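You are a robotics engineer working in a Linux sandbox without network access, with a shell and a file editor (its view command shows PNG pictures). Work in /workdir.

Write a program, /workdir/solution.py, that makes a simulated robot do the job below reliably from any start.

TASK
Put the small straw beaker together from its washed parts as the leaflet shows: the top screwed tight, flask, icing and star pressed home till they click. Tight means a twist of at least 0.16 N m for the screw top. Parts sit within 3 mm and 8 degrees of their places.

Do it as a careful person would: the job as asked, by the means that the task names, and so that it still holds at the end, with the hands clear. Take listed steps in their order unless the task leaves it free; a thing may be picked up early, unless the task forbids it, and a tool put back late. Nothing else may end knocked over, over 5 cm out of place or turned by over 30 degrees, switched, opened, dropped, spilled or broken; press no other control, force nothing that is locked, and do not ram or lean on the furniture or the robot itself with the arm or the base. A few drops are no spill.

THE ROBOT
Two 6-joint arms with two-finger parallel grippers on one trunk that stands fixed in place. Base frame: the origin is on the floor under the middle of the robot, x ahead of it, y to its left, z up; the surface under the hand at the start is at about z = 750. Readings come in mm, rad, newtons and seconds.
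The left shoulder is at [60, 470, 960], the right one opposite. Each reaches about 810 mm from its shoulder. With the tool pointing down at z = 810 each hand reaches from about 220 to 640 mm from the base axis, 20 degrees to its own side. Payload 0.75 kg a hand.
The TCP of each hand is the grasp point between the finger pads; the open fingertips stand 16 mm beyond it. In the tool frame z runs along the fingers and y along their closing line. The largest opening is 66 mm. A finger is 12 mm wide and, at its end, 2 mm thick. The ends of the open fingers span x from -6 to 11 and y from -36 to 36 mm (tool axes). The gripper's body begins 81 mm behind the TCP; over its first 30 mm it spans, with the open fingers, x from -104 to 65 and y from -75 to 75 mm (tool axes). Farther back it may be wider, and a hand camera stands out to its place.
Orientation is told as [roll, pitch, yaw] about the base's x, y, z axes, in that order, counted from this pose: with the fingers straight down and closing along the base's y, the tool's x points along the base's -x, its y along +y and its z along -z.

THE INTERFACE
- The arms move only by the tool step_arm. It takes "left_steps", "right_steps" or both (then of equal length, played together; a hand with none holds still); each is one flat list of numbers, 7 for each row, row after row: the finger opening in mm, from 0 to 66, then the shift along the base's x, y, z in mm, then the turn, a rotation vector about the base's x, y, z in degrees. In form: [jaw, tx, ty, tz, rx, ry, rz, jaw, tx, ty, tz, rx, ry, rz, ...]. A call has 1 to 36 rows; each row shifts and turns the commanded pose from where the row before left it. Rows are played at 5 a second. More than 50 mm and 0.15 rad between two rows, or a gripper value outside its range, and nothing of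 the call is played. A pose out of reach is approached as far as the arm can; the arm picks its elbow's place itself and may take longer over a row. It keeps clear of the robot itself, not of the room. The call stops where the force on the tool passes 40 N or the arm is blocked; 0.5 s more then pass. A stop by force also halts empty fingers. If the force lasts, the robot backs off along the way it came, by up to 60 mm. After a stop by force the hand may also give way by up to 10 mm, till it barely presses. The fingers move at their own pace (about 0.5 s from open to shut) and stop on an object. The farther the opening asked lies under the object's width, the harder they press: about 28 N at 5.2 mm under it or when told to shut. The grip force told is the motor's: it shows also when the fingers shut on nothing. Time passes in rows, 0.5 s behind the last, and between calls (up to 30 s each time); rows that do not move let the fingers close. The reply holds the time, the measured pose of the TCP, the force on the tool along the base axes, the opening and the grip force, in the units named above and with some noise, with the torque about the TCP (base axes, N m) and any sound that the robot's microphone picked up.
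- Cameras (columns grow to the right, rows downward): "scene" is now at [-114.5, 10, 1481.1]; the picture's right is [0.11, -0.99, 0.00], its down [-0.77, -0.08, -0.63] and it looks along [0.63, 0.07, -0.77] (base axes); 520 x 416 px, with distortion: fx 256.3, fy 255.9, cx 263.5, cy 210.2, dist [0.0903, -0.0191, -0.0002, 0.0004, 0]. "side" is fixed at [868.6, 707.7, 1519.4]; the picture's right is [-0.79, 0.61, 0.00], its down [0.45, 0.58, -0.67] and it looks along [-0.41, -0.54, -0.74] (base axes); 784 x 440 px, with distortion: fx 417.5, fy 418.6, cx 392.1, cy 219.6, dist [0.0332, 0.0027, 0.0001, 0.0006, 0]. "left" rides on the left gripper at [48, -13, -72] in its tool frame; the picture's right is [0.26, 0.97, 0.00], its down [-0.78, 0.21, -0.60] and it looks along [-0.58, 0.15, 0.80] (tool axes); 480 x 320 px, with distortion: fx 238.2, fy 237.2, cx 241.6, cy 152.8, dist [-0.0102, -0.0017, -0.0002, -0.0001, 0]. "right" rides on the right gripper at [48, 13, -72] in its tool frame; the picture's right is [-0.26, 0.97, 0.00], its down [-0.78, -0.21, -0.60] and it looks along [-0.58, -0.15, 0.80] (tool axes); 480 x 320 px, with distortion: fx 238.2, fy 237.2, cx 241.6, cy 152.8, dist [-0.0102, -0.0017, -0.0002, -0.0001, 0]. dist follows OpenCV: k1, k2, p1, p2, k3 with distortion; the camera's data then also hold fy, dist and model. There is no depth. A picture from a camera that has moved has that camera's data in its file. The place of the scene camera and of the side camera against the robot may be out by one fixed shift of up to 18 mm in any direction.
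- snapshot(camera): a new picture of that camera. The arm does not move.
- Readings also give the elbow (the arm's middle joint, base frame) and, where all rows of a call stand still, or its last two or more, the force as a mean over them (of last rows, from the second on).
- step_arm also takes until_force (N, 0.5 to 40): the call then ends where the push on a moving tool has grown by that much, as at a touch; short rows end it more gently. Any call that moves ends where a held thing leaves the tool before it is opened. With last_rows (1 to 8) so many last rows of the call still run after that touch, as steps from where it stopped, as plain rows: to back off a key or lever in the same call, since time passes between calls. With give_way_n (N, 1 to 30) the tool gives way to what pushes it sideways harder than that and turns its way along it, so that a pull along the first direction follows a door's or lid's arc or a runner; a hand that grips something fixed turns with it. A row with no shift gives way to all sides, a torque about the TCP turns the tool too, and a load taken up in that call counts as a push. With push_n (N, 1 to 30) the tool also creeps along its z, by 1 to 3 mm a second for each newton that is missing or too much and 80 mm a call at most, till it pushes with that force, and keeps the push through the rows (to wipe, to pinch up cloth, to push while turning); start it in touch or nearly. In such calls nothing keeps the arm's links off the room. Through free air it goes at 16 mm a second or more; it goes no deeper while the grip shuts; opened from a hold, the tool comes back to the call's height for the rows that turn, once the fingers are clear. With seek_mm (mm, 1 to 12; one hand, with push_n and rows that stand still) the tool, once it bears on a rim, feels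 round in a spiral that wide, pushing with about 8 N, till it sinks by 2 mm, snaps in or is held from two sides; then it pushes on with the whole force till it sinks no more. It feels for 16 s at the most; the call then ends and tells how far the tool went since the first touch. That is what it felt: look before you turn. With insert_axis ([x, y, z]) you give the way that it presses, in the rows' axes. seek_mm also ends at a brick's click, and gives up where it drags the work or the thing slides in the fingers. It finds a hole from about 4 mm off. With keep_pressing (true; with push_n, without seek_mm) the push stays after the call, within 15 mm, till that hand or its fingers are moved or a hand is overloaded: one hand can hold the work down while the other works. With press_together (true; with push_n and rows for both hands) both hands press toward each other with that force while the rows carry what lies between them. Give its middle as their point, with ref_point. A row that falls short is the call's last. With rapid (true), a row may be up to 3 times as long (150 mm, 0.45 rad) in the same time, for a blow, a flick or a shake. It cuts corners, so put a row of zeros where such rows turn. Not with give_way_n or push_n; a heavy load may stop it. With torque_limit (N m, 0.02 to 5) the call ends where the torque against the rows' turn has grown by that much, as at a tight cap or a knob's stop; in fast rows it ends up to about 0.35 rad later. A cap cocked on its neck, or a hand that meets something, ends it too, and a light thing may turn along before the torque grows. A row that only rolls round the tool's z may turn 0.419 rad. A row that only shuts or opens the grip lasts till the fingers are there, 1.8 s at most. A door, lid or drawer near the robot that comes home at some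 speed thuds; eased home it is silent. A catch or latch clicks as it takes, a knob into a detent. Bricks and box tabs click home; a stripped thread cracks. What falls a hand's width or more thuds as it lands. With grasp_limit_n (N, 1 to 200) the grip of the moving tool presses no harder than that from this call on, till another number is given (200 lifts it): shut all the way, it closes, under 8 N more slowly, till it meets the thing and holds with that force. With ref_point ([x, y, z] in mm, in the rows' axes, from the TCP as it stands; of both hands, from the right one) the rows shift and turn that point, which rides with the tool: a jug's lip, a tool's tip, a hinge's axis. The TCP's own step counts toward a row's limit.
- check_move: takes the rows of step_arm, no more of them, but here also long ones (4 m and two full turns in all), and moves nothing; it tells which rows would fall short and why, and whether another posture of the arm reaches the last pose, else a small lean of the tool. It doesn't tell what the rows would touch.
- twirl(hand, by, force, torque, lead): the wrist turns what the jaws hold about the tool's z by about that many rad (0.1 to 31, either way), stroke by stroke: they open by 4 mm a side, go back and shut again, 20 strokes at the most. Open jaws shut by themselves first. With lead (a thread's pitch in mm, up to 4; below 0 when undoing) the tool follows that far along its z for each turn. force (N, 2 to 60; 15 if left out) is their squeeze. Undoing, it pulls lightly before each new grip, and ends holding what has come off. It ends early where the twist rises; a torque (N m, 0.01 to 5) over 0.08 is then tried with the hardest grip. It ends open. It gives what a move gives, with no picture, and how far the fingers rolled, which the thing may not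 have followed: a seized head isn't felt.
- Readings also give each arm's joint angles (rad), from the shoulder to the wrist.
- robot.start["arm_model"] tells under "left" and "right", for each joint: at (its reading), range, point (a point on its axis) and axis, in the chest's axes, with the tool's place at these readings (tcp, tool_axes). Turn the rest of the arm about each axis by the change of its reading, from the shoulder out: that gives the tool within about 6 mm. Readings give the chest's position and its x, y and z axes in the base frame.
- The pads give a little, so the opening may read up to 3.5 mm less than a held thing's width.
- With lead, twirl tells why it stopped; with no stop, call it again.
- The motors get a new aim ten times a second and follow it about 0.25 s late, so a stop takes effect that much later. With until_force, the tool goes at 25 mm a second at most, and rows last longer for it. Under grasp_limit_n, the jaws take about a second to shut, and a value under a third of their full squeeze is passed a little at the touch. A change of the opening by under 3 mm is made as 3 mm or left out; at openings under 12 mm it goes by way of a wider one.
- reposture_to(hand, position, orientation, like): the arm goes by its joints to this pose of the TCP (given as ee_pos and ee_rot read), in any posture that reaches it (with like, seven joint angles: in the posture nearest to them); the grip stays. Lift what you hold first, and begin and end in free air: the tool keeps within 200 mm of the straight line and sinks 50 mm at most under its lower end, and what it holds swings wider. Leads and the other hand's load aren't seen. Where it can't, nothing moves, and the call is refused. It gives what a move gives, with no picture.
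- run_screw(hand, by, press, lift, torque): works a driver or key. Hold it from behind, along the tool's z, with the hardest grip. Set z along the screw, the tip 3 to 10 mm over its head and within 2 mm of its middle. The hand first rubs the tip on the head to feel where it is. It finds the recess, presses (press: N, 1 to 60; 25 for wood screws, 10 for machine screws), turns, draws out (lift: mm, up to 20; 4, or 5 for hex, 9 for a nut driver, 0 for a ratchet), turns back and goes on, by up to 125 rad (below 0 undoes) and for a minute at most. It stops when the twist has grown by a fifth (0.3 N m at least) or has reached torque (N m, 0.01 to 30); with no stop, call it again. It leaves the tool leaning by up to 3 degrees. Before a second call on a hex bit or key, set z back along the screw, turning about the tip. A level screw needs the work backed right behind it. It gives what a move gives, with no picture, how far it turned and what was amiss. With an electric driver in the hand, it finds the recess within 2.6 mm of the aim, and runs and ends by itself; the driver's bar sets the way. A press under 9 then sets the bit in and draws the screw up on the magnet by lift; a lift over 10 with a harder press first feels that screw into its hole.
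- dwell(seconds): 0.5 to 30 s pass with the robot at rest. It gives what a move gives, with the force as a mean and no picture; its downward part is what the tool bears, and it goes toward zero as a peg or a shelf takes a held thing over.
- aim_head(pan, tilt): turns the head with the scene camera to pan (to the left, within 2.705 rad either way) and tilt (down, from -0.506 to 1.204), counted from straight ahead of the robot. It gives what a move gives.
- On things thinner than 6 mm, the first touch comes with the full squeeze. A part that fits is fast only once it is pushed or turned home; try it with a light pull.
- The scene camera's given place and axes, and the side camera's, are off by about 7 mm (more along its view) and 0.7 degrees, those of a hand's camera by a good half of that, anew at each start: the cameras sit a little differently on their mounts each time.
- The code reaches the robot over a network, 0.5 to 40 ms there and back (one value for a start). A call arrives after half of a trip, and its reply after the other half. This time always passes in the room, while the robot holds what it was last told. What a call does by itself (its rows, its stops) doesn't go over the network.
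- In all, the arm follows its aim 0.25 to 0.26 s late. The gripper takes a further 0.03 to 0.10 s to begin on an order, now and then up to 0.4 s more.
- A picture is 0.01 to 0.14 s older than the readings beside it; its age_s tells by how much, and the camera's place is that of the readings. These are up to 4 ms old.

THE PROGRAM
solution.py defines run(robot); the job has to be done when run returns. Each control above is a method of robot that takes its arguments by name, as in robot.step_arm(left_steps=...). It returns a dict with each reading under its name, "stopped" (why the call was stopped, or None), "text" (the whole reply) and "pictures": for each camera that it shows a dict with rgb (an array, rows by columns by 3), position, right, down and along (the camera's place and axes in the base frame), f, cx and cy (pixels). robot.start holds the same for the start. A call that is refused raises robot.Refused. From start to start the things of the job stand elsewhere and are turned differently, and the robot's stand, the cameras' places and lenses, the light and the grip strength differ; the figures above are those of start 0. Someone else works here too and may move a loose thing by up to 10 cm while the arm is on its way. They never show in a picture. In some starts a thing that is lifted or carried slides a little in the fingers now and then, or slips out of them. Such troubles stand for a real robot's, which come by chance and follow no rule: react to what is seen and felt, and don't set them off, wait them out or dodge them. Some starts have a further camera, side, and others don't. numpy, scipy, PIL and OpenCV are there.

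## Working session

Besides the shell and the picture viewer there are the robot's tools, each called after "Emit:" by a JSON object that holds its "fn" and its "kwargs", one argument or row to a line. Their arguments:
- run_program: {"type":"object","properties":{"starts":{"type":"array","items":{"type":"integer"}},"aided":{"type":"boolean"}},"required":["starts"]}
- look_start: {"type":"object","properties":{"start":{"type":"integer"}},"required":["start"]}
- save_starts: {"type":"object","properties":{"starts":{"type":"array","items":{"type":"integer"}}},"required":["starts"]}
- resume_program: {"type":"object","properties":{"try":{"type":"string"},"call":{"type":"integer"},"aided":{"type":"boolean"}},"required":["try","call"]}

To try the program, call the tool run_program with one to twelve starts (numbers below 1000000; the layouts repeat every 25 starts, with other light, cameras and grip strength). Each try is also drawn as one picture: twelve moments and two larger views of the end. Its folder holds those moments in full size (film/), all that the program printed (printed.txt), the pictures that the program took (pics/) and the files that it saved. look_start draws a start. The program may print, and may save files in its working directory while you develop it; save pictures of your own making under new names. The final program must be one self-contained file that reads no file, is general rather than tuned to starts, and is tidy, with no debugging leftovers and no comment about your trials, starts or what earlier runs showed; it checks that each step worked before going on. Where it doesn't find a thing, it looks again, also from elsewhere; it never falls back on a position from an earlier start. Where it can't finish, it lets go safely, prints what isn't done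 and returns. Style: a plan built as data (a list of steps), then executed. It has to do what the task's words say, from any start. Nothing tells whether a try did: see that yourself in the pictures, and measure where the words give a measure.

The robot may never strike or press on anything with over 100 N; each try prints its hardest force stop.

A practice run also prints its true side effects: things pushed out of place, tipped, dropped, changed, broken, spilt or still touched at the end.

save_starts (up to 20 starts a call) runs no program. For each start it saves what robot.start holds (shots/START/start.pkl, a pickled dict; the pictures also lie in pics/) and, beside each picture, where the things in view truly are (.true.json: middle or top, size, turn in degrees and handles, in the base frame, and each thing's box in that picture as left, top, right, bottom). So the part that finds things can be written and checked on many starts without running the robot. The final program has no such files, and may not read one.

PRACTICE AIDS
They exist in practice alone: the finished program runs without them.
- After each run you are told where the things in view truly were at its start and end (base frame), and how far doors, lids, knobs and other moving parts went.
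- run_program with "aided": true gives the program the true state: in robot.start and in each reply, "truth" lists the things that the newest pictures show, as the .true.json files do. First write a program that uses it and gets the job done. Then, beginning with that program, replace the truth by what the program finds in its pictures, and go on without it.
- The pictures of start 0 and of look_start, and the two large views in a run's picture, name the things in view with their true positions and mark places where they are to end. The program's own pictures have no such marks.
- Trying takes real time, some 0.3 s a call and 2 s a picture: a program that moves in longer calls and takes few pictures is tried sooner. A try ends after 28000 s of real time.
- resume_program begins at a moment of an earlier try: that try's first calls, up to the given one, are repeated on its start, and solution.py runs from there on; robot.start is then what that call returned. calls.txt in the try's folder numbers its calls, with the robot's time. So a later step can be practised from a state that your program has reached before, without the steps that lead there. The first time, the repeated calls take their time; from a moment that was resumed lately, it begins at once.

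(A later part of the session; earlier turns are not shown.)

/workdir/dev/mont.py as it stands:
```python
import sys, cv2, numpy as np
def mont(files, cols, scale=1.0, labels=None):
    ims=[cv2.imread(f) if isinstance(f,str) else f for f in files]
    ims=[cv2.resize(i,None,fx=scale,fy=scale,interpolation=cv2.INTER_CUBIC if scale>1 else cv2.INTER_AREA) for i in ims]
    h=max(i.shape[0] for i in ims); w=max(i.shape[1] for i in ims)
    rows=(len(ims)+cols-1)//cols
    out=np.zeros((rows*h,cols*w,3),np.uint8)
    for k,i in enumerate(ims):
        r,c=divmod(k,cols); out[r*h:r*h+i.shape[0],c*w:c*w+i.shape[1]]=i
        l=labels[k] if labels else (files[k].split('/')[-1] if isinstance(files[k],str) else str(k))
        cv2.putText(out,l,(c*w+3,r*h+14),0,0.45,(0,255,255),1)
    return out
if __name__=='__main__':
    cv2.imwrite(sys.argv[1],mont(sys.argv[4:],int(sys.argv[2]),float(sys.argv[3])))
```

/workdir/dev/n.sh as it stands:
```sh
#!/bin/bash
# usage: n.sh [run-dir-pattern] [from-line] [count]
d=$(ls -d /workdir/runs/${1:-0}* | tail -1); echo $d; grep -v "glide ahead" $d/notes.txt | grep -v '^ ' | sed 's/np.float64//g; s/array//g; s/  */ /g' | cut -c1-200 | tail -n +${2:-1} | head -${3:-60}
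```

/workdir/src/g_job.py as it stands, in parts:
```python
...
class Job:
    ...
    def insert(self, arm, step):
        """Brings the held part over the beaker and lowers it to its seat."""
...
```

```bash
cd /workdir; dev/n.sh 0 1 | grep -v "truth sieve\|force"; rm -f view/a.png; python - <<'E'
import sys,glob,cv2; sys.path.insert(0,'dev')
from mont import mont
F=[f for f in sorted(glob.glob('runs/024_start0/m0*.jpg')) if 'seal' not in f][:10]
cv2.imwrite('view/a.png',mont([cv2.imread(f)[120:360,260:620] for f in F],5,.8,[f[-14:] for f in F]))
E
```

```text
/workdir/runs/024_start0
393 m001 0.95 seal at [522.8 -28.8 772.1] tilt 0.4 d [ 0.6 -0.2 0.3] [ 0.1 -0.4 0. ] sq 0.00 true-est [ 0.3 -1.2 -0.5] tilt 0
408 met at 2.6 push 10.4 free 2.1
408 touch 2.6 w 12.4 F 0.0 f [1.6 3.1 2.2] tip [509.9 -13.3 778.3] truth [523.0, -30.0, 774.0] 0 [772.0, 777.0] board [555.0, -128.0, 791.0]
409 half w 4.9 F 0.0 f [1.1 1.8 4. ] tip [511.2 -14.8 778.1] truth [524.0, -30.0, 774.0] 0 [772.0, 777.0] board [555.0, -128.0, 791.0]
411 down w 4.9 F 0.1 f [-3.3 -3. 10.1] tip [511.4 -14.7 777.9] truth [524.0, -30.0, 774.0] 0 [772.0, 777.0] board [555.0, -128.0, 791.0]
412 shut w 2.0 F 28.2 f [-3.1 -2.2 8.6] tip [511.7 -13.7 777. ] truth [524.0, -30.0, 775.0] 1 [772.0, 778.0] board [556.0, -128.0, 791.0]
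418 up w 2.0 F 28.4 f [-1.4 -1.7 -0.7] tip [512. -13.3 794.6] truth [525.0, -29.0, 792.0] 1 [789.0, 795.0] board [555.0, -129.0, 791.0]
418 m007 0.96 seal at [525. -26.7 789.5] tilt 1.2 d [-2.4 0.2 2.1] [-0. -0.8 0.1] sq -0.04 true-est [ 0. -2.3 0.1] tilt 1
434 m008 0.90 seal at [520.7 -31.8 772.3] tilt 0.7 d [-2.1 -3. 0.3] [-0.6 -0.1 -1.2] sq 0.00 true-est [ 1.3 -0.2 -0.7] tilt 0
447 met at 3.0 push 5.0 free 0.9
447 touch 3.0 w 12.8 F 0.0 f [1.6 1.7 1.3] tip [508.6 -16. 778.4] truth [522.0, -32.0, 774.0] 0 [772.0, 777.0] board [555.0, -129.0, 791.0]
448 half w 5.6 F 1.0 f [1.4 1. 3. ] tip [509.3 -16.4 778.2] truth [522.0, -32.0, 774.0] 0 [772.0, 777.0] board [555.0, -129.0, 791.0]
450 down w 5.4 F 0.3 f [-3. -3.2 8.1] tip [509.6 -16.5 778.1] truth [522.0, -32.0, 774.0] 0 [772.0, 777.0] board [555.0, -129.0, 791.0]
451 shut w 2.0 F 28.3 f [-1.3 -1.3 6.8] tip [509.9 -15.9 777.4] truth [523.0, -32.0, 775.0] 1 [772.0, 777.0] board [555.0, -129.0, 791.0]
455 up w 2.0 F 27.3 f [ 2.7 2.7 -0.9] tip [510.7 -15.4 795.9] truth [524.0, -31.0, 793.0] 1 [790.0, 796.0] board [554.0, -129.0, 791.0]
455 m014 0.97 seal at [524. -28.6 790.4] tilt 1.7 d [-4.1 0.3 1.9] [-0.6 -1.7 0.3] sq -0.04 true-est [-0.9 -3.3 0.2] tilt 1
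474 m015 0.95 seal at [519.4 -32.4 772.3] tilt 1.3 d [-1.3 -0.6 0. ] [-0.6 -0. -1.2] sq 0.00 true-est [ 0.7 -0.7 -0.7] tilt 0
489 met at 2.5 push 4.9 free 0.7
489 touch 2.5 w 12.8 F 0.1 f [-2.2 -1.8 1.4] tip [506. -17.5 778.2] truth [520.0, -33.0, 774.0] 0 [772.0, 777.0] board [554.0, -129.0, 791.0]
490 half w 5.2 F 0.0 f [-1.6 -1.7 0.9] tip [507.5 -19.2 778.4] truth [521.0, -33.0, 774.0] 0 [772.0, 777.0] board [554.0, -129.0, 791.0]
492 down w 5.2 F 0.0 f [-3.4 -1.4 5.4] tip [509.4 -18.1 778.1] truth [521.0, -33.0, 774.0] 0 [772.0, 777.0] board [554.0, -129.0, 791.0]
493 shut w 2.0 F 28.4 f [-1.8 -0.4 3.9] tip [509.2 -17.4 777.4] truth [522.0, -33.0, 775.0] 4 [771.0, 779.0] board [555.0, -130.0, 791.0]
498 up w 2.0 F 28.6 f [ 1.1 0.5 -1.1] tip [510.4 -17. 795.8] truth [524.0, -33.0, 791.0] 3 [787.0, 795.0] board [554.0, -131.0, 791.0]
498 m021 0.96 seal at [523.1 -30.3 789. ] tilt 3.2 d [-3.1 -1. 3. ] [-3.6 -0.5 2.7] sq -0.04 true-est [-0.2 -2.6 -0.4] tilt 3
```

View /workdir/view/a.png

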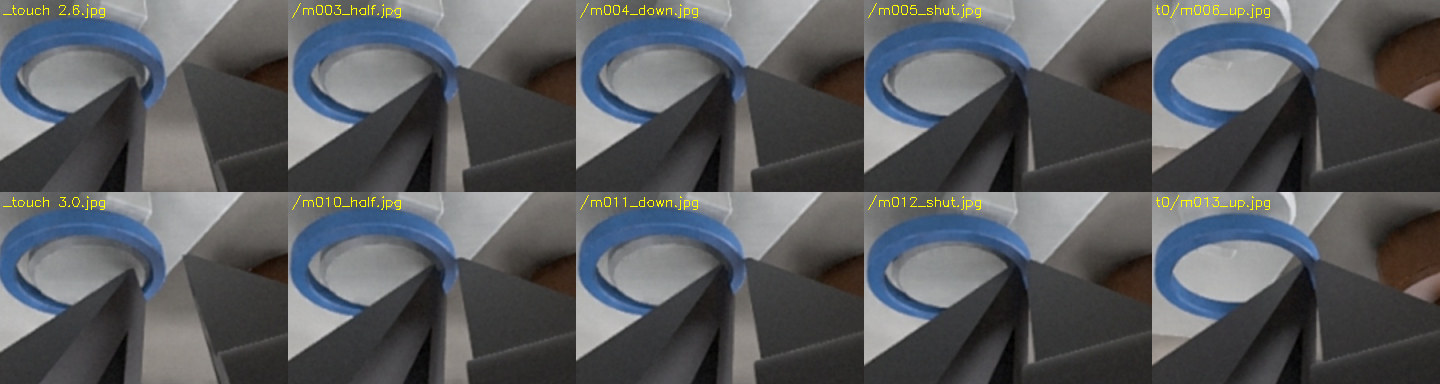

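```bash
cd /workdir; ls; ls src dev runs | head -120; wc -l src/*.py
```

```text
dev
pics
runs
shots
solution.py
src
start0
view
dev:
an8.py
an8b.py
an9.py
build.py
c1.py
core.py
cover.py
ct1.py
e1.py
ed.py
exp8.py
exp9.py
fing.py
fitboard.py
fitkin.py
fitshape.py
fk2.py
fk3.py
fk4.py
hooks.py
kin0.py
lag.py
lib0.py
mont.py
n.sh
plantest.py
run_dev.py
shapes.py
t1.py
t2.py
t3.py
tri.py
truth.py
v1.py
v2.py
x_band.py
x_fric.py
x_seal.py
zoom.py

runs:
003_start1
004_start3
005_start0
006_start0
006_start18
006_start25
007_start0
008_start0
009_start0
010_start0
011_start0
012_start0
013_start0
014_start0
015_start0
016_start0
017_start0
018_start0
018_start18
019_start0
020_start0
021_start0
022_start0
023_start0
024_start0

src:
a_geom.py
b_parts.py
c_vision.py
e_motion.py
f_grasp.py
g_job.py
  190 src/a_geom.py
  134 src/b_parts.py
  329 src/c_vision.py
  291 src/e_motion.py
  128 src/f_grasp.py
  346 src/g_job.py
 1418 total
```

```bash
cd /workdir; cat src/a_geom.py src/b_parts.py
```

```text
"""Puts the small straw beaker together from its washed parts, as the leaflet shows.

Both hand cameras survey the table. Fitting models of the parts to these pictures finds the parts
and calibrates the arms. Each part is then picked, measured in the hand, lined up over the beaker
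by sight, set down by feel and checked. Lengths are in mm, angles in rad.
"""
import itertools
from dataclasses import dataclass, field

import cv2
import numpy as np
from scipy.spatial import cKDTree
from scipy.spatial.transform import Rotation

# ---------------------------------------------------------------- geometry and kinematics

TABLE = 750.0
X, Y, Z = np.eye(3)
DEG = np.pi / 180
HANDS = ("left", "right")
OTHER = {"left": "right", "right": "left"}
SIDE = {"left": 1, "right": -1}
SHOULDER = {hand: np.array([60.0, 470.0 * SIDE[hand], 960.0]) for hand in HANDS}
UPPER_ARM, FOREARM, HAND_LENGTH = np.array([59.55, 0.0, 300.0]), 300.0, 199.8
JOINT_LOW = np.array([-3.054, -1.815, 0.035, -3.054, -1.832, -3.054])
JOINT_HIGH = np.array([3.054, 1.221, 3.106, 3.054, 2.199, 3.054])
TOOL_DOWN = np.diag([-1.0, 1.0, -1.0])
OPEN = 66.0


def unit(v):
    return np.asarray(v, float) / np.linalg.norm(v)


def turn(rotvec):
    return cv2.Rodrigues(np.asarray(rotvec, float))[0]


def rotvec_of(rotation):
    return Rotation.from_matrix(rotation).as_rotvec()


def wrap(angle, period=2 * np.pi):
    return (angle + period / 2) % period - period / 2


def heading(v):
    return np.arctan2(v[1], v[0])


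def angle_between(a, b):
    return np.arccos(np.clip(np.dot(unit(a), unit(b)), -1, 1))


def swing(a, b):
    """The smallest rotation that takes direction a to direction b."""
    axis = np.cross(a, b)
    return turn(axis / (np.linalg.norm(axis) + 1e-12) * angle_between(a, b))


def frame(position=(0, 0, 0), rotation=np.eye(3)):
    pose = np.eye(4)
    pose[:3, :3], pose[:3, 3] = rotation, position
    return pose


def inverse(pose):
    return np.linalg.inv(pose)


def shifted(pose, shift):
    return frame(pose[:3, 3] + shift, pose[:3, :3])


def apply(pose, points):
    return np.asarray(points, float) @ pose[:3, :3].T + pose[:3, 3]


def blend(a, b, share):
    rotation = turn(share * rotvec_of(b[:3, :3] @ a[:3, :3].T)) @ a[:3, :3]
    return frame(a[:3, 3] + share * (b[:3, 3] - a[:3, 3]), rotation)


def tool_rotation(yaw, lean=0.0):
    """Fingers down and closing level, their tips leaning toward the heading yaw."""
    return turn(yaw * Z) @ turn(-lean * Y) @ TOOL_DOWN


def forward(hand, q):
    """The tool's pose, the elbow and the wrist at the joint angles q."""
    spin = -SIDE[hand] * Z
    rotation = turn(q[0] * spin) @ turn(q[1] * Y)
    elbow = SHOULDER[hand] + rotation @ UPPER_ARM
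    rotation = rotation @ turn(q[2] * Y)
    wrist = elbow + FOREARM * rotation[:, 2]
    rotation = rotation @ turn(q[3] * spin) @ turn(q[4] * Y) @ turn(q[5] * spin)
    return frame(wrist + HAND_LENGTH * rotation[:, 2], rotation), elbow, wrist


def joints_for(hand, pose):
    """Joint angles for a tool pose with the elbow up; None where the wrist is out of reach."""
    wrist = pose[:3, 3] - HAND_LENGTH * pose[:3, 2] - SHOULDER[hand]
    length, crook = np.linalg.norm(UPPER_ARM), np.arctan2(UPPER_ARM[0], UPPER_ARM[2])
    cosine = (wrist @ wrist - length ** 2 - FOREARM ** 2) / (2 * length * FOREARM)
    if abs(cosine) >= 1:
        return None
    bend, waist = np.arccos(cosine), heading(wrist)
    shoulder = (np.arctan2(np.hypot(*wrist[:2]), wrist[2]) - crook
                - np.arctan2(FOREARM * np.sin(bend), length + FOREARM * cosine))
    rest = (turn(waist * Z) @ turn((shoulder + bend + crook) * Y)).T @ pose[:3, :3]
    sign = -SIDE[hand]
    return np.array([sign * waist, shoulder, bend + crook, sign * heading(rest[:, 2]),
                     np.arccos(np.clip(rest[2, 2], -1, 1)), sign * np.arctan2(rest[2, 1], -rest[2, 0])])


# ---------------------------------------------------------------- meshes


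def skin(rings, closed=False):
    """Triangles over a row of vertex rings; the ends are capped unless the row closes on itself."""
    rings = np.asarray(rings, float)
    count, size = rings.shape[:2]
    vertices, faces = rings.reshape(-1, 3), []
    for i, j in itertools.product(range(count - 1 + closed), range(size)):
        a, b = i * size + j, i * size + (j + 1) % size
        c, d = (i + 1) % count * size + (j + 1) % size, (i + 1) % count * size + j
        faces += [(a, b, c), (a, c, d)]
    if not closed:
        last, centre = (count - 1) * size, len(vertices)
        vertices = np.vstack([vertices, rings[0].mean(0), rings[-1].mean(0)])
        for j in range(size):
            faces += [(centre, (j + 1) % size, j), (centre + 1, last + j, last + (j + 1) % size)]
    faces = np.array(faces)
    return vertices, faces if np.linalg.det(vertices[faces]).sum() > 0 else faces[:, ::-1]


def lathe(profile, hollow=True, at=(0, 0), sides=40):
    """A turned body from (radius, height) points; a hollow one's profile is its wall's section."""
    angles = np.arange(sides) * 2 * np.pi / sides
    return skin([np.c_[at[0] + r * np.cos(angles), at[1] + r * np.sin(angles), np.full(sides, z)]
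                 for r, z in profile], hollow)


def ring(inner, outer, low, high, at=(0, 0)):
    return lathe([(inner, low), (outer, low), (outer, high), (inner, high)], at=at)


def box(low, high):
    corners = [(low[0], low[1]), (high[0], low[1]), (high[0], high[1]), (low[0], high[1])]
    return skin([[(x, y, z) for x, y in corners] for z in (low[2], high[2])])


def tube(path, radius):
    """A round bar along (x, z) points."""
    path = np.array([(x, 0.0, z) for x, z in path])
    angles = np.arange(12)[:, None] * np.pi / 6
    return skin([point + radius * (np.cos(angles) * Y + np.sin(angles) * np.cross(unit(along), Y))
                 for point, along in zip(path, np.gradient(path, axis=0))])


class Mesh:
    """Closed pieces of triangles, with each edge's two faces."""

    def __init__(self, *pieces):
        starts = np.cumsum([0] + [len(vertices) for vertices, _ in pieces])
        self.vertices = np.vstack([vertices for vertices, _ in pieces])
        self.faces = np.vstack([faces + start for (_, faces), start in zip(pieces, starts)])
        corners = self.vertices[self.faces]
        normals = np.cross(corners[:, 1] - corners[:, 0], corners[:, 2] - corners[:, 0])
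        self.areas = np.linalg.norm(normals, axis=1) / 2
        self.normals = normals / (2 * self.areas[:, None] + 1e-12)
        self.middles = corners.mean(1)
        pairs = np.sort(np.stack([self.faces, np.roll(self.faces, -1, 1)], 2).reshape(-1, 2), 1)
        order = np.lexsort(pairs.T)
        self.edges, self.sides = pairs[order[::2]], order.reshape(-1, 2) // 3
        self.sharp = (self.normals[self.sides[:, 0]] * self.normals[self.sides[:, 1]]).sum(1) < 0.6
        self.centre = (self.vertices.min(0) + self.vertices.max(0)) / 2
        self.radius = np.linalg.norm(self.vertices - self.centre, axis=1).max()

    def facing(self, eye):
        return ((eye - self.middles) * self.normals).sum(1) > 0

    def cloud(self, spacing):
        """Points all over the surface, about that far apart."""
        random = np.random.default_rng(0)
        count = int(8 * self.areas.sum() / spacing ** 2)
        faces = random.choice(len(self.faces), count, p=self.areas / self.areas.sum())
        points = (random.dirichlet([1, 1, 1], count)[:, :, None] * self.vertices[self.faces[faces]]).sum(1)
        points = np.vstack([self.vertices, points])
        return points[np.unique(np.round(points / spacing), axis=0, return_index=True)[1]]


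# ---------------------------------------------------------------- the things of the job


@dataclass
class Grip:
    """Where the fingers meet a part: they close across its axis, on a point of its x-z plane."""
    height: float
    width: float
    depth: float
    squeeze: float
    spins: tuple = tuple(range(0, 360, 10))
    aside: float = 0.0
    closing: float = 0.0

    @property
    def pad(self):
        return np.array([FINGER_MIDDLE, 0, FINGER_TIP - self.depth])


@dataclass
class Part:
    """A thing's shape about its own axis, z, and how it looks, lies and may be held."""
    name: str
    mesh: Mesh
    colour: complex = None
    stands_out: callable = None
    rests: tuple = (0,)
    grips: tuple = ()
    symmetry: float = 0.0
    reversible: bool = False
    clear: bool = False
    soft: bool = False
    trusted: callable = lambda points: np.ones(len(points), bool)

    def __post_init__(self):
        self.cloud = self.mesh.cloud(max(2.0, self.mesh.radius / 30))
        self.sparse = self.mesh.cloud(max(5.0, self.mesh.radius / 9))


def chroma(rgb):
    """Hue and saturation as one complex number."""
    red, green, blue = np.moveaxis(np.asarray(rgb, np.float32), -1, 0)
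    light = (red + green + blue) / 3 + 15
    return (red - (green + blue) / 2) / light + 0.866j * (green - blue) / light


def brightness(rgb):
    return np.log(rgb.sum(-1) + 30)


def darkness(rgb):
    return -brightness(rgb)


def blueness(rgb):
    return 2.5 * (np.log(rgb[..., 2] + 15) - np.log(rgb[..., 0] + 15))


def finger_mesh(side):
    sections = [(17.8, -1.6, 8.4, 0, 1.5), (-32, -19.1, 18.2, 4.6, 23.3), (-44, -29, 29, 5, 28), (-58, -29, 29, 5, 28)]
    return Mesh(skin([[(back, side * inner, z), (front, side * inner, z), (front, side * outer, z),
                       (back, side * outer, z)] for z, back, front, inner, outer in sections]))


def collar_mesh():
    handle = np.array([(30, 1), (49.5, -0.3), (56.2, -6.5), (61.8, -26), (61.4, -32.2), (54.8, -46.8), (50.5, -56)])
    return Mesh(ring(21.5, 28, 0, 4.8), tube(handle, 4.2), tube(handle * [-1, 1], 4.2))


def icing_mesh():
    angles = np.arange(40) * np.pi / 20
    profile = [(4, 0, 0), (24.4, 0, 0.6), (26.2, 1.9, 0.6), (26.2, 9, 0.6), (21.7, 14.8, 0.4), (10, 17, 0), (4, 17.5, 0)]
    return Mesh(skin([np.c_[(r + wave * np.cos(8 * angles))[:, None] * np.c_[np.cos(angles), np.sin(angles)],
                            np.full(40, z)] for r, z, wave in profile], closed=True))


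def star_mesh():
    angles, radii = np.arange(10) * np.pi / 5, np.tile([20, 12.1], 5)
    faces = [np.c_[radii * np.sin(angles), np.full(10, y), 37.5 + radii * np.cos(angles)] for y in (-5.3, 5.3)]
    return Mesh(skin(faces), ring(4.2, 7.5, 0, 26.6))


def board_mesh():
    return Mesh(box((-130, -75, 0), (130, 75, 8)), ring(4.5, 8, 7, 55, (95, 45)),
                box((-101, -64, 7), (-89, -16, 22)), lathe([(15, 21), (15, 26.5)], False, (-95, -40)),
                box((-41, -46, 7), (36, -34, 22)), lathe([(8, 21), (8, 26.5)], False, (-25, -40)),
                lathe([(23, 7), (23, 76), (20, 76), (20, 82)], False, (-35, 35)),
                lathe([(3, 7), (3, 28)], False, (95, -40), 12))


def leaflet_mesh():
    return Mesh(skin([[(x, 0, 0), (x, 147, 265), (x, 149, 264), (x, 2, 0)] for x in (-210, 210)]))


ACROSS, NEARLY_ACROSS = (0, 180), (0, 15, 30, 150, 165, 180, 195, 210, 330, 345)
PARTS = {part.name: part for part in [
    Part("boot", Mesh(lathe([(28, 0), (32, 0), (36, 35.3), (28, 35.3)])), stands_out=brightness,
         grips=[Grip(28, 8, 6, 10, closing=31.5)], soft=True),
    Part("flask", Mesh(lathe([(25.8, 0), (25.8, 107.5), (20.3, 108.6), (20.3, 133), (17.5, 133), (17.5, 113)], False)),
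         stands_out=blueness, rests=(90, 0), grips=[Grip(75, 52, 12, 40), Grip(92, 52, 12, 40)], clear=True),
    Part("band", Mesh(ring(27, 30, 0, 31.6)), chroma((170, 150, 25)), rests=(0, 90), reversible=True,
         grips=[Grip(29, 3, 3, 20, closing=28.5)]),
    Part("collar", collar_mesh(), chroma((215, 115, 160)), rests=(0, 68), symmetry=np.pi,
         grips=[Grip(2.4, 56, 5, 15, NEARLY_ACROSS)]),
    Part("sieve", Mesh(lathe([(14.6, 0), (16.1, 2.8), (16.1, 95.8), (20.4, 95.8), (20.4, 97.6), (16.3, 97.6),
                              (16.3, 101), (14.4, 101), (14.4, 80)], False)),
         chroma((190, 45, 40)), rests=(0, 87, 180), grips=[Grip(96.7, 41, 3, 12)]),
    Part("seal", Mesh(ring(16.9, 20.4, 0, 4.8)), chroma((45, 100, 185)), reversible=True,
         grips=[Grip(2.4, 41, 4, 6)], soft=True),
    Part("top", Mesh(lathe([(22, 0), (27.1, 0), (27.1, 27.4), (8.8, 27.4), (8.8, 39), (4, 39), (4, 24), (22, 24)])),
         chroma((135, 75, 42)), rests=(0, 90, 155), grips=[Grip(17, 54, 8, 20)]),
    Part("straw", Mesh(lathe([(3.5, 0), (3.5, 106.5), (7.3, 106.5), (7.3, 109.7), (3.5, 109.7), (3.5, 139)],
                             False, sides=20)),
         chroma((180, 100, 22)), rests=(88,), grips=[Grip(126, 7, 5, 8)], soft=True),
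    Part("loop", Mesh(ring(10, 15, 0, 4.2), ring(11, 15, 0, 4.2, (48, 0)), box((12, -5, 0.01), (35.5, 5, 4.19))),
         chroma((135, 90, 190)), symmetry=2 * np.pi, reversible=True, grips=[Grip(2.1, 30, 4, 10, ACROSS, aside=48)],
         soft=True),
    Part("icing", icing_mesh(), chroma((110, 190, 175)), rests=(0, 180), symmetry=np.pi / 4,
         grips=[Grip(5.5, 52, 3.5, 15)]),
    Part("star", star_mesh(), chroma((215, 115, 160)), rests=(93,), symmetry=np.pi,
         grips=[Grip(43.7, 38, 4, 25, (90, 270))]),
    Part("board", board_mesh(), stands_out=brightness, symmetry=2 * np.pi),
    Part("leaflet", leaflet_mesh(), stands_out=brightness, symmetry=2 * np.pi),
]}
ON_BOARD = {"seal": frame((-95, -40, 22)), "loop": frame((-25, -40, 22)), "straw": frame((95, 45, 8))}

FINGER_TIP, FINGER_MIDDLE = 17.8, 3.4
HAND_BOXES = np.array([[(-40, -76, -125), (40, 76, -78)], [(30, -32, -110), (68, 32, -58)],
                       [(-110, -35, -190), (0, 35, -78)], [(-35, -40, -235), (35, 40, -111)]], float)
HAND_PIECES = {side: Part("finger", finger_mesh(side), stands_out=darkness, trusted=lambda points: points[:, 2] > -20)
               for side in (-1, 1)}
HAND_PIECES[0] = Part("gripper", Mesh(*(box(*corners) for corners in HAND_BOXES)))
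```

```bash
cd /workdir; cat src/c_vision.py
```

```text
# ---------------------------------------------------------------- fitting models to pictures

RESTING = (15, 15, 0.4, 0.3 * DEG, 0.3 * DEG, 15 * DEG)
LOOSE = (8, 8, 0.8, 1.5 * DEG, 1.5 * DEG, 10 * DEG)
HELD = (2, 2, 2, 4 * DEG, 4 * DEG, 4 * DEG)


class Unknown:
    """Numbers to be estimated, with the spread that is expected of them around zero."""

    def __init__(self, spread):
        self.spread = np.array(spread, float)
        self.x = np.zeros(len(spread))


@dataclass
class Posture:
    """An arm as its motors tell it."""
    pose: np.ndarray
    joints: np.ndarray
    width: float


class Calibration(Unknown):
    """How an arm and its camera differ from their readings: base pose, joint zeros, camera mount."""

    def __init__(self, hand):
        super().__init__([6, 6, 3, DEG, DEG, 1.5 * DEG, DEG, DEG, 2 * DEG, 2 * DEG, 2 * DEG,
                          3, 3, 3, 0.6 * DEG, 0.6 * DEG, 0.6 * DEG])
        self.hand = hand
        self.told_mount = None

    def base(self):
        rotation, shoulder = turn(self.x[3:6]), SHOULDER[self.hand]
        return frame(shoulder + self.x[:3] - rotation @ shoulder, rotation)

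    def zeros(self):
        return np.append(0, self.x[6:11])

    def correction(self, joints):
        true = self.base() @ forward(self.hand, joints + self.zeros())[0]
        return true @ inverse(forward(self.hand, joints)[0])

    def tool(self, posture):
        return self.correction(posture.joints) @ posture.pose

    def mount(self):
        return self.told_mount @ frame(self.x[11:14], turn(self.x[14:17]))


class Body(Unknown):
    """A thing in the room or in a hand; x shifts it, turns it about its middle and squashes it in the grip."""

    def __init__(self, part, home, spread=RESTING, hand=None, squash=0.0):
        super().__init__([*spread, 0.1 if hand and part.soft else 1e-4])
        self.x[6] = squash
        self.part, self.home, self.hand = part, home, hand
        self.pivot = apply(home, part.mesh.centre)

    @property
    def pose(self):
        rotation = turn(self.x[3:6])
        return frame(self.pivot + self.x[:3] - rotation @ self.pivot, rotation) @ self.home

    @property
    def centre(self):
        return self.pivot + self.x[:3]

    def anew(self, spread):
        return Body(self.part, self.pose, spread, self.hand, self.x[6])

    def pose_in(self, view):
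        return view.tool(self.hand) @ np.diag([1, 1 - self.x[6], 1, 1]) @ self.pose if self.hand else self.pose


class HandPiece:
    """A finger (side 1 or -1), placed by the opening read with each picture, or the gripper's body (side 0)."""

    def __init__(self, hand, side):
        self.part, self.hand, self.side = HAND_PIECES[side], hand, side

    def pose_in(self, view):
        return view.tool(self.hand) @ frame(self.side * view.postures[self.hand].width / 2 * Y)


class View(Unknown):
    """A hand camera's picture; x is the small error of the pose that it was taken from."""

    def __init__(self, hand, picture, postures, calibrations):
        super().__init__([0.3, 0.3, 0.3, 0.06 * DEG, 0.06 * DEG, 0.06 * DEG])
        self.hand, self.postures, self.calibrations = hand, postures, calibrations
        axes = np.column_stack([picture["right"], picture["down"], picture["along"]])
        self.told = frame(picture["position"], Rotation.from_matrix(axes).as_matrix())
        self.focal = np.array([picture["f"], picture.get("fy", picture["f"])])
        self.middle = np.array([picture["cx"], picture["cy"]])
        self.radial = picture.get("dist", (0, 0))[:2]
        self.height, self.width = picture["rgb"].shape[:2]
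        self.fingers = [HandPiece(hand, side) for side in (-1, 1)]
        self.hands = self.fingers + [HandPiece(OTHER[hand], side) for side in (-1, 0, 1)]
        self.rgb = balanced(picture["rgb"])

    def tool(self, hand):
        calibration, posture = self.calibrations[hand], self.postures[hand]
        if hand != self.hand:
            return calibration.tool(posture)
        told = self.told @ frame(self.x[:3], turn(self.x[3:])) @ inverse(calibration.told_mount)
        return calibration.correction(posture.joints) @ told

    def camera(self):
        return self.tool(self.hand) @ self.calibrations[self.hand].mount()

    def sees(self, body):
        """The body's pose in the camera's frame."""
        return inverse(self.camera()) @ body.pose_in(self)

    def project(self, points):
        flat = points[..., :2] / np.maximum(points[..., 2:], 1.0)
        square = np.minimum((flat ** 2).sum(-1, keepdims=True), 2.0)
        return flat * (1 + square * (self.radial[0] + square * self.radial[1])) * self.focal + self.middle

    def inside(self, pixels, margin=0):
        return np.all((pixels >= margin) & (pixels <= [self.width - 1 - margin, self.height - 1 - margin]), -1)

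    def triangles(self, body):
        """The body's faces that are turned to the camera, in the camera's frame."""
        pose, mesh = self.sees(body), body.part.mesh
        corners = apply(pose, mesh.vertices)[mesh.faces[mesh.facing(inverse(pose)[:3, 3])]]
        return corners[corners[:, :, 2].min(1) > 3]

    def mask(self, *bodies):
        mask = np.zeros((self.height, self.width), np.uint8)
        for body in bodies:
            for corners in np.clip(self.project(self.triangles(body)) * 8, -1e5, 1e5).round().astype(np.int32):
                cv2.fillConvexPoly(mask, corners, 1, shift=3)
        return mask


def balanced(rgb):
    """The picture with its commonest colour, the table's, made neutral."""
    rgb = rgb.astype(np.float32)
    pixels = rgb[::4, ::4].reshape(-1, 3)
    light = pixels.mean(1)
    pixels = pixels[(light >= np.percentile(light, 45)) & (light < 245)]
    if len(pixels) == 0:
        return rgb
    level = np.median(pixels.mean(1))
    cast = np.median(pixels / (pixels.mean(1, keepdims=True) + 1e-3), axis=0)
    return (rgb / np.maximum(cast, 0.3) * (120 / max(level, 20))).astype(np.float32)


def likeness(rgb, part):
    """From 0 to 1: how much these colours are the part's."""
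    ratio = chroma(rgb) / part.colour
    strength = np.clip((np.abs(ratio) - 0.25) / 0.35, 0, 1)
    return strength * np.exp(-(np.angle(ratio) / 0.35) ** 4)


def covered(points, triangles, slack):
    """Which points, in the camera's frame, lie behind one of the triangles."""
    if len(points) == 0:
        return np.zeros(0, bool)
    rays = points / points[:, 2:]
    flat = triangles[:, :, :2] / triangles[:, :, 2:]
    near = np.all((flat.max(1) >= rays[:, :2].min(0)) & (flat.min(1) <= rays[:, :2].max(0)), 1)
    triangles = triangles[near & (np.abs(np.linalg.det(triangles)) > 1e-3)]
    shares = np.linalg.inv(triangles).astype(np.float32)
    a, b, c = (rays.astype(np.float32) @ shares[:, :, k].T for k in range(3))
    return ((a >= 0) & (b >= 0) & (c >= 0) & ((a + b + c) * (points[:, 2:] - slack) > 1)).any(1)


def outline(view, body, others):
    """Visible points of the body's edges, their normals in the picture, and which bound its shape."""
    pose, mesh = view.sees(body), body.part.mesh
    front = mesh.facing(inverse(pose)[:3, 3])[mesh.sides]
    ends = apply(pose, mesh.vertices)[mesh.edges]
    rim = front[:, 0] != front[:, 1]
    chosen = np.flatnonzero((rim | (mesh.sharp & front.all(1))) & (ends[:, :, 2].min(1) > 3))
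    lengths = np.linalg.norm(np.diff(view.project(ends[chosen]), axis=1)[:, 0], axis=1)
    total = np.cumsum(np.minimum(lengths, 600))
    marks = np.arange(1.5, total[-1] if len(total) else 0, 3.0)
    slot = np.searchsorted(total, marks)
    share = ((total[slot] - marks) / np.minimum(lengths[slot], 600))[:, None]
    edge = chosen[slot]
    points = ends[edge, 0] * share + ends[edge, 1] * (1 - share)
    planes = np.cross(ends[edge, 0], ends[edge, 1])
    planes *= -np.sign((planes * apply(pose, mesh.middles[mesh.sides[edge, 0]])).sum(1))[:, None]
    normals = planes[:, :2] / (np.linalg.norm(planes[:, :2], axis=1, keepdims=True) + 1e-9)
    keep = view.inside(view.project(points), 4) & body.part.trusted(apply(inverse(pose), points))
    points, normals, edge, share = points[keep], normals[keep], edge[keep], share[keep]
    step = np.c_[normals / view.focal, np.zeros(len(points))] * points[:, 2:]
    own = view.triangles(body)
    keep = ~covered(points + 0.05 * step, own, 0.6)
    others = [view.triangles(other) for other in others if other is not body and not other.part.clear]
    for side in (-2.5, 2.5) if others else ():
        keep &= ~covered(points + side * step, np.vstack(others), -1.5)
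    outer = rim[edge] & ~covered(points + 1.5 * step, own, -1e4)
    return apply(inverse(pose), points[keep]), normals[keep], outer[keep]


@dataclass
class Match:
    """Points of a body's edges and the lines in a picture that they were found on."""
    view: View
    body: Body
    points: np.ndarray
    normals: np.ndarray
    found: np.ndarray
    weights: np.ndarray
    outer: np.ndarray

    def misses(self):
        pixels = self.view.project(apply(self.view.sees(self.body), self.points))
        return ((pixels - self.found) * self.normals).sum(1)

    def agreed(self):
        """Which of the points that bound the body's shape were found where they belong."""
        return ((np.abs(self.misses()) < 1.0) & (self.weights > 0.25))[self.outer]


def match(view, body, others, reach):
    """Looks for each edge point along its normal, up to reach pixels off."""
    part = body.part
    points, normals, outer = outline(view, body, [*others, *view.hands])
    if reach > 3 and not part.clear:
        points, normals, outer = points[outer], normals[outer], outer[outer]
    pixels = view.project(apply(view.sees(body), points))
    if len(points) == 0:
        return Match(view, body, points, normals, pixels, np.zeros(0), outer)
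    offsets = np.arange(-reach - 3, reach + 3.1, 0.5)
    lines = pixels[:, None] + offsets[:, None] * normals[:, None]
    along = (normals[:, ::-1] * [-1, 1])[:, None]
    colours = sum(cv2.remap(view.rgb, (lines + k * along).astype(np.float32), None, cv2.INTER_CUBIC,
                            borderMode=cv2.BORDER_REPLICATE) for k in (-1, 0, 1)) / 3
    within, beyond = colours[:, 3:-9], colours[:, 9:-3]
    slope = colours[:, 7:-5] - colours[:, 5:-7]
    change = beyond - within
    change -= 0.6 * change.mean(-1, keepdims=True)
    contrast = np.linalg.norm(change, axis=-1)
    steepness = np.maximum((slope * change).sum(-1) / (contrast + 1e-6), 0)
    if part.colour is None:
        fitting = np.where(part.stands_out(np.maximum(within, 0)) > part.stands_out(np.maximum(beyond, 0)), 1.0, 0.1)
    else:
        fitting = likeness(colours[:, 2:-10], part) * (1 - 0.6 * likeness(colours[:, 10:-2], part))
    fitting = np.where(outer[:, None], fitting, 0.4)
    offsets = offsets[6:-6]
    peak = np.zeros(steepness.shape, bool)
    peak[:, 1:-1] = (steepness[:, 1:-1] >= steepness[:, :-2]) & (steepness[:, 1:-1] > steepness[:, 2:])
    quality = peak * fitting * steepness / (steepness + 6)
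    best = np.clip(np.argmax(quality * np.exp(-0.5 * (offsets / reach) ** 2), 1), 1, len(offsets) - 2)
    rows = np.arange(len(points))
    before, top, after = (steepness[rows, best + k] for k in (-1, 0, 1))
    offset = offsets[best] + 0.25 * np.clip((after - before) / (2 * top - before - after + 1e-6), -1, 1)
    weights = np.where(top > 2.5, quality[rows, best], 0)
    return Match(view, body, points, normals, pixels + offset[:, None] * normals, weights, outer)


def adjust(matches, unknowns, tolerance=0.7, rounds=3):
    """Robust least squares of the unknowns on the matched edges; gives their covariance."""
    sizes = np.cumsum([0] + [len(unknown.x) for unknown in unknowns])
    columns = {id(unknown): np.arange(a, b) for unknown, a, b in zip(unknowns, sizes, sizes[1:])}
    prior = np.concatenate([unknown.spread for unknown in unknowns]) ** -2.0
    matches = [m for m in matches if len(m.points)]
    links = [sensitivity(m, [u for u in unknowns if bears_on(u, m)]) for m in matches]
    for _ in range(rounds):
        normal = np.diag(prior)
        gradient = prior * np.concatenate([unknown.x for unknown in unknowns])
        for m, (used, link) in zip(matches, links):
            if not used:
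                continue
            seen = apply(m.view.sees(m.body), m.points)
            pull = m.normals * m.view.focal / seen[:, 2:]
            pull = np.c_[pull, -(pull * seen[:, :2]).sum(1) / seen[:, 2]]
            jacobian = (pull[:, :, None] * np.c_[seen, np.ones(len(seen))][:, None]).reshape(-1, 12) @ link
            misses = ((m.view.project(seen) - m.found) * m.normals).sum(1)
            weights = m.weights / (1 + (misses / tolerance) ** 2) ** 2 / max(tolerance, 0.8) ** 2
            index = np.concatenate([columns[id(unknown)] for unknown in used])
            normal[np.ix_(index, index)] += jacobian.T @ (jacobian * weights[:, None])
            gradient[index] += jacobian.T @ (misses * weights)
        step = np.linalg.solve(normal, -gradient)
        for unknown in unknowns:
            unknown.x += step[columns[id(unknown)]]
    return np.linalg.inv(normal)


def bears_on(unknown, m):
    if isinstance(unknown, Calibration):
        return unknown.hand in (m.view.hand, m.body.hand)
    return unknown is m.view or unknown is m.body


def sensitivity(m, unknowns, step=1e-5):
    """How the body moves in the camera's frame with each of the unknown numbers."""
    back, changes = inverse(m.view.sees(m.body)), []
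    for unknown in unknowns:
        for k in range(len(unknown.x)):
            unknown.x[k] += step
            changes.append((m.view.sees(m.body) @ back - np.eye(4))[:3].ravel() / step)
            unknown.x[k] -= step
    return unknowns, np.array(changes).T


def refine(views, bodies, others, reaches=(12, 6, 3, 2)):
    """Fits the bodies to the pictures, from coarse to fine; gives the last matches."""
    for reach in reaches:
        matches = [match(view, body, others, reach) for view in views for body in bodies]
        adjust(matches, [*bodies, *views], max(reach / 3, 0.5))
    return matches


def support(matches, body):
    """The share of the body's visible outline that the pictures bear out."""
    agreed = np.concatenate([m.agreed() for m in matches if m.body is body])
    return agreed.sum() / (len(agreed) + 4)


def calibrate_mount(view):
    """Places the camera on its hand by the fingers' edges, trying from several sides."""
    calibration, tried = view.calibrations[view.hand], []
    for start in itertools.product((-4, 0, 4), repeat=3):
        calibration.x[11:] = [*start, 0, 0, 0]
        for reach in (12, 8, 4):
            matches = [match(view, finger, [], reach) for finger in view.fingers]
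            adjust(matches, [calibration], reach / 3, 2)
        tried.append((np.concatenate([m.agreed() for m in matches]).mean(), list(calibration.x)))
        if tried[-1][0] > 0.95:
            break
    calibration.x[:] = max(tried)[1]
```

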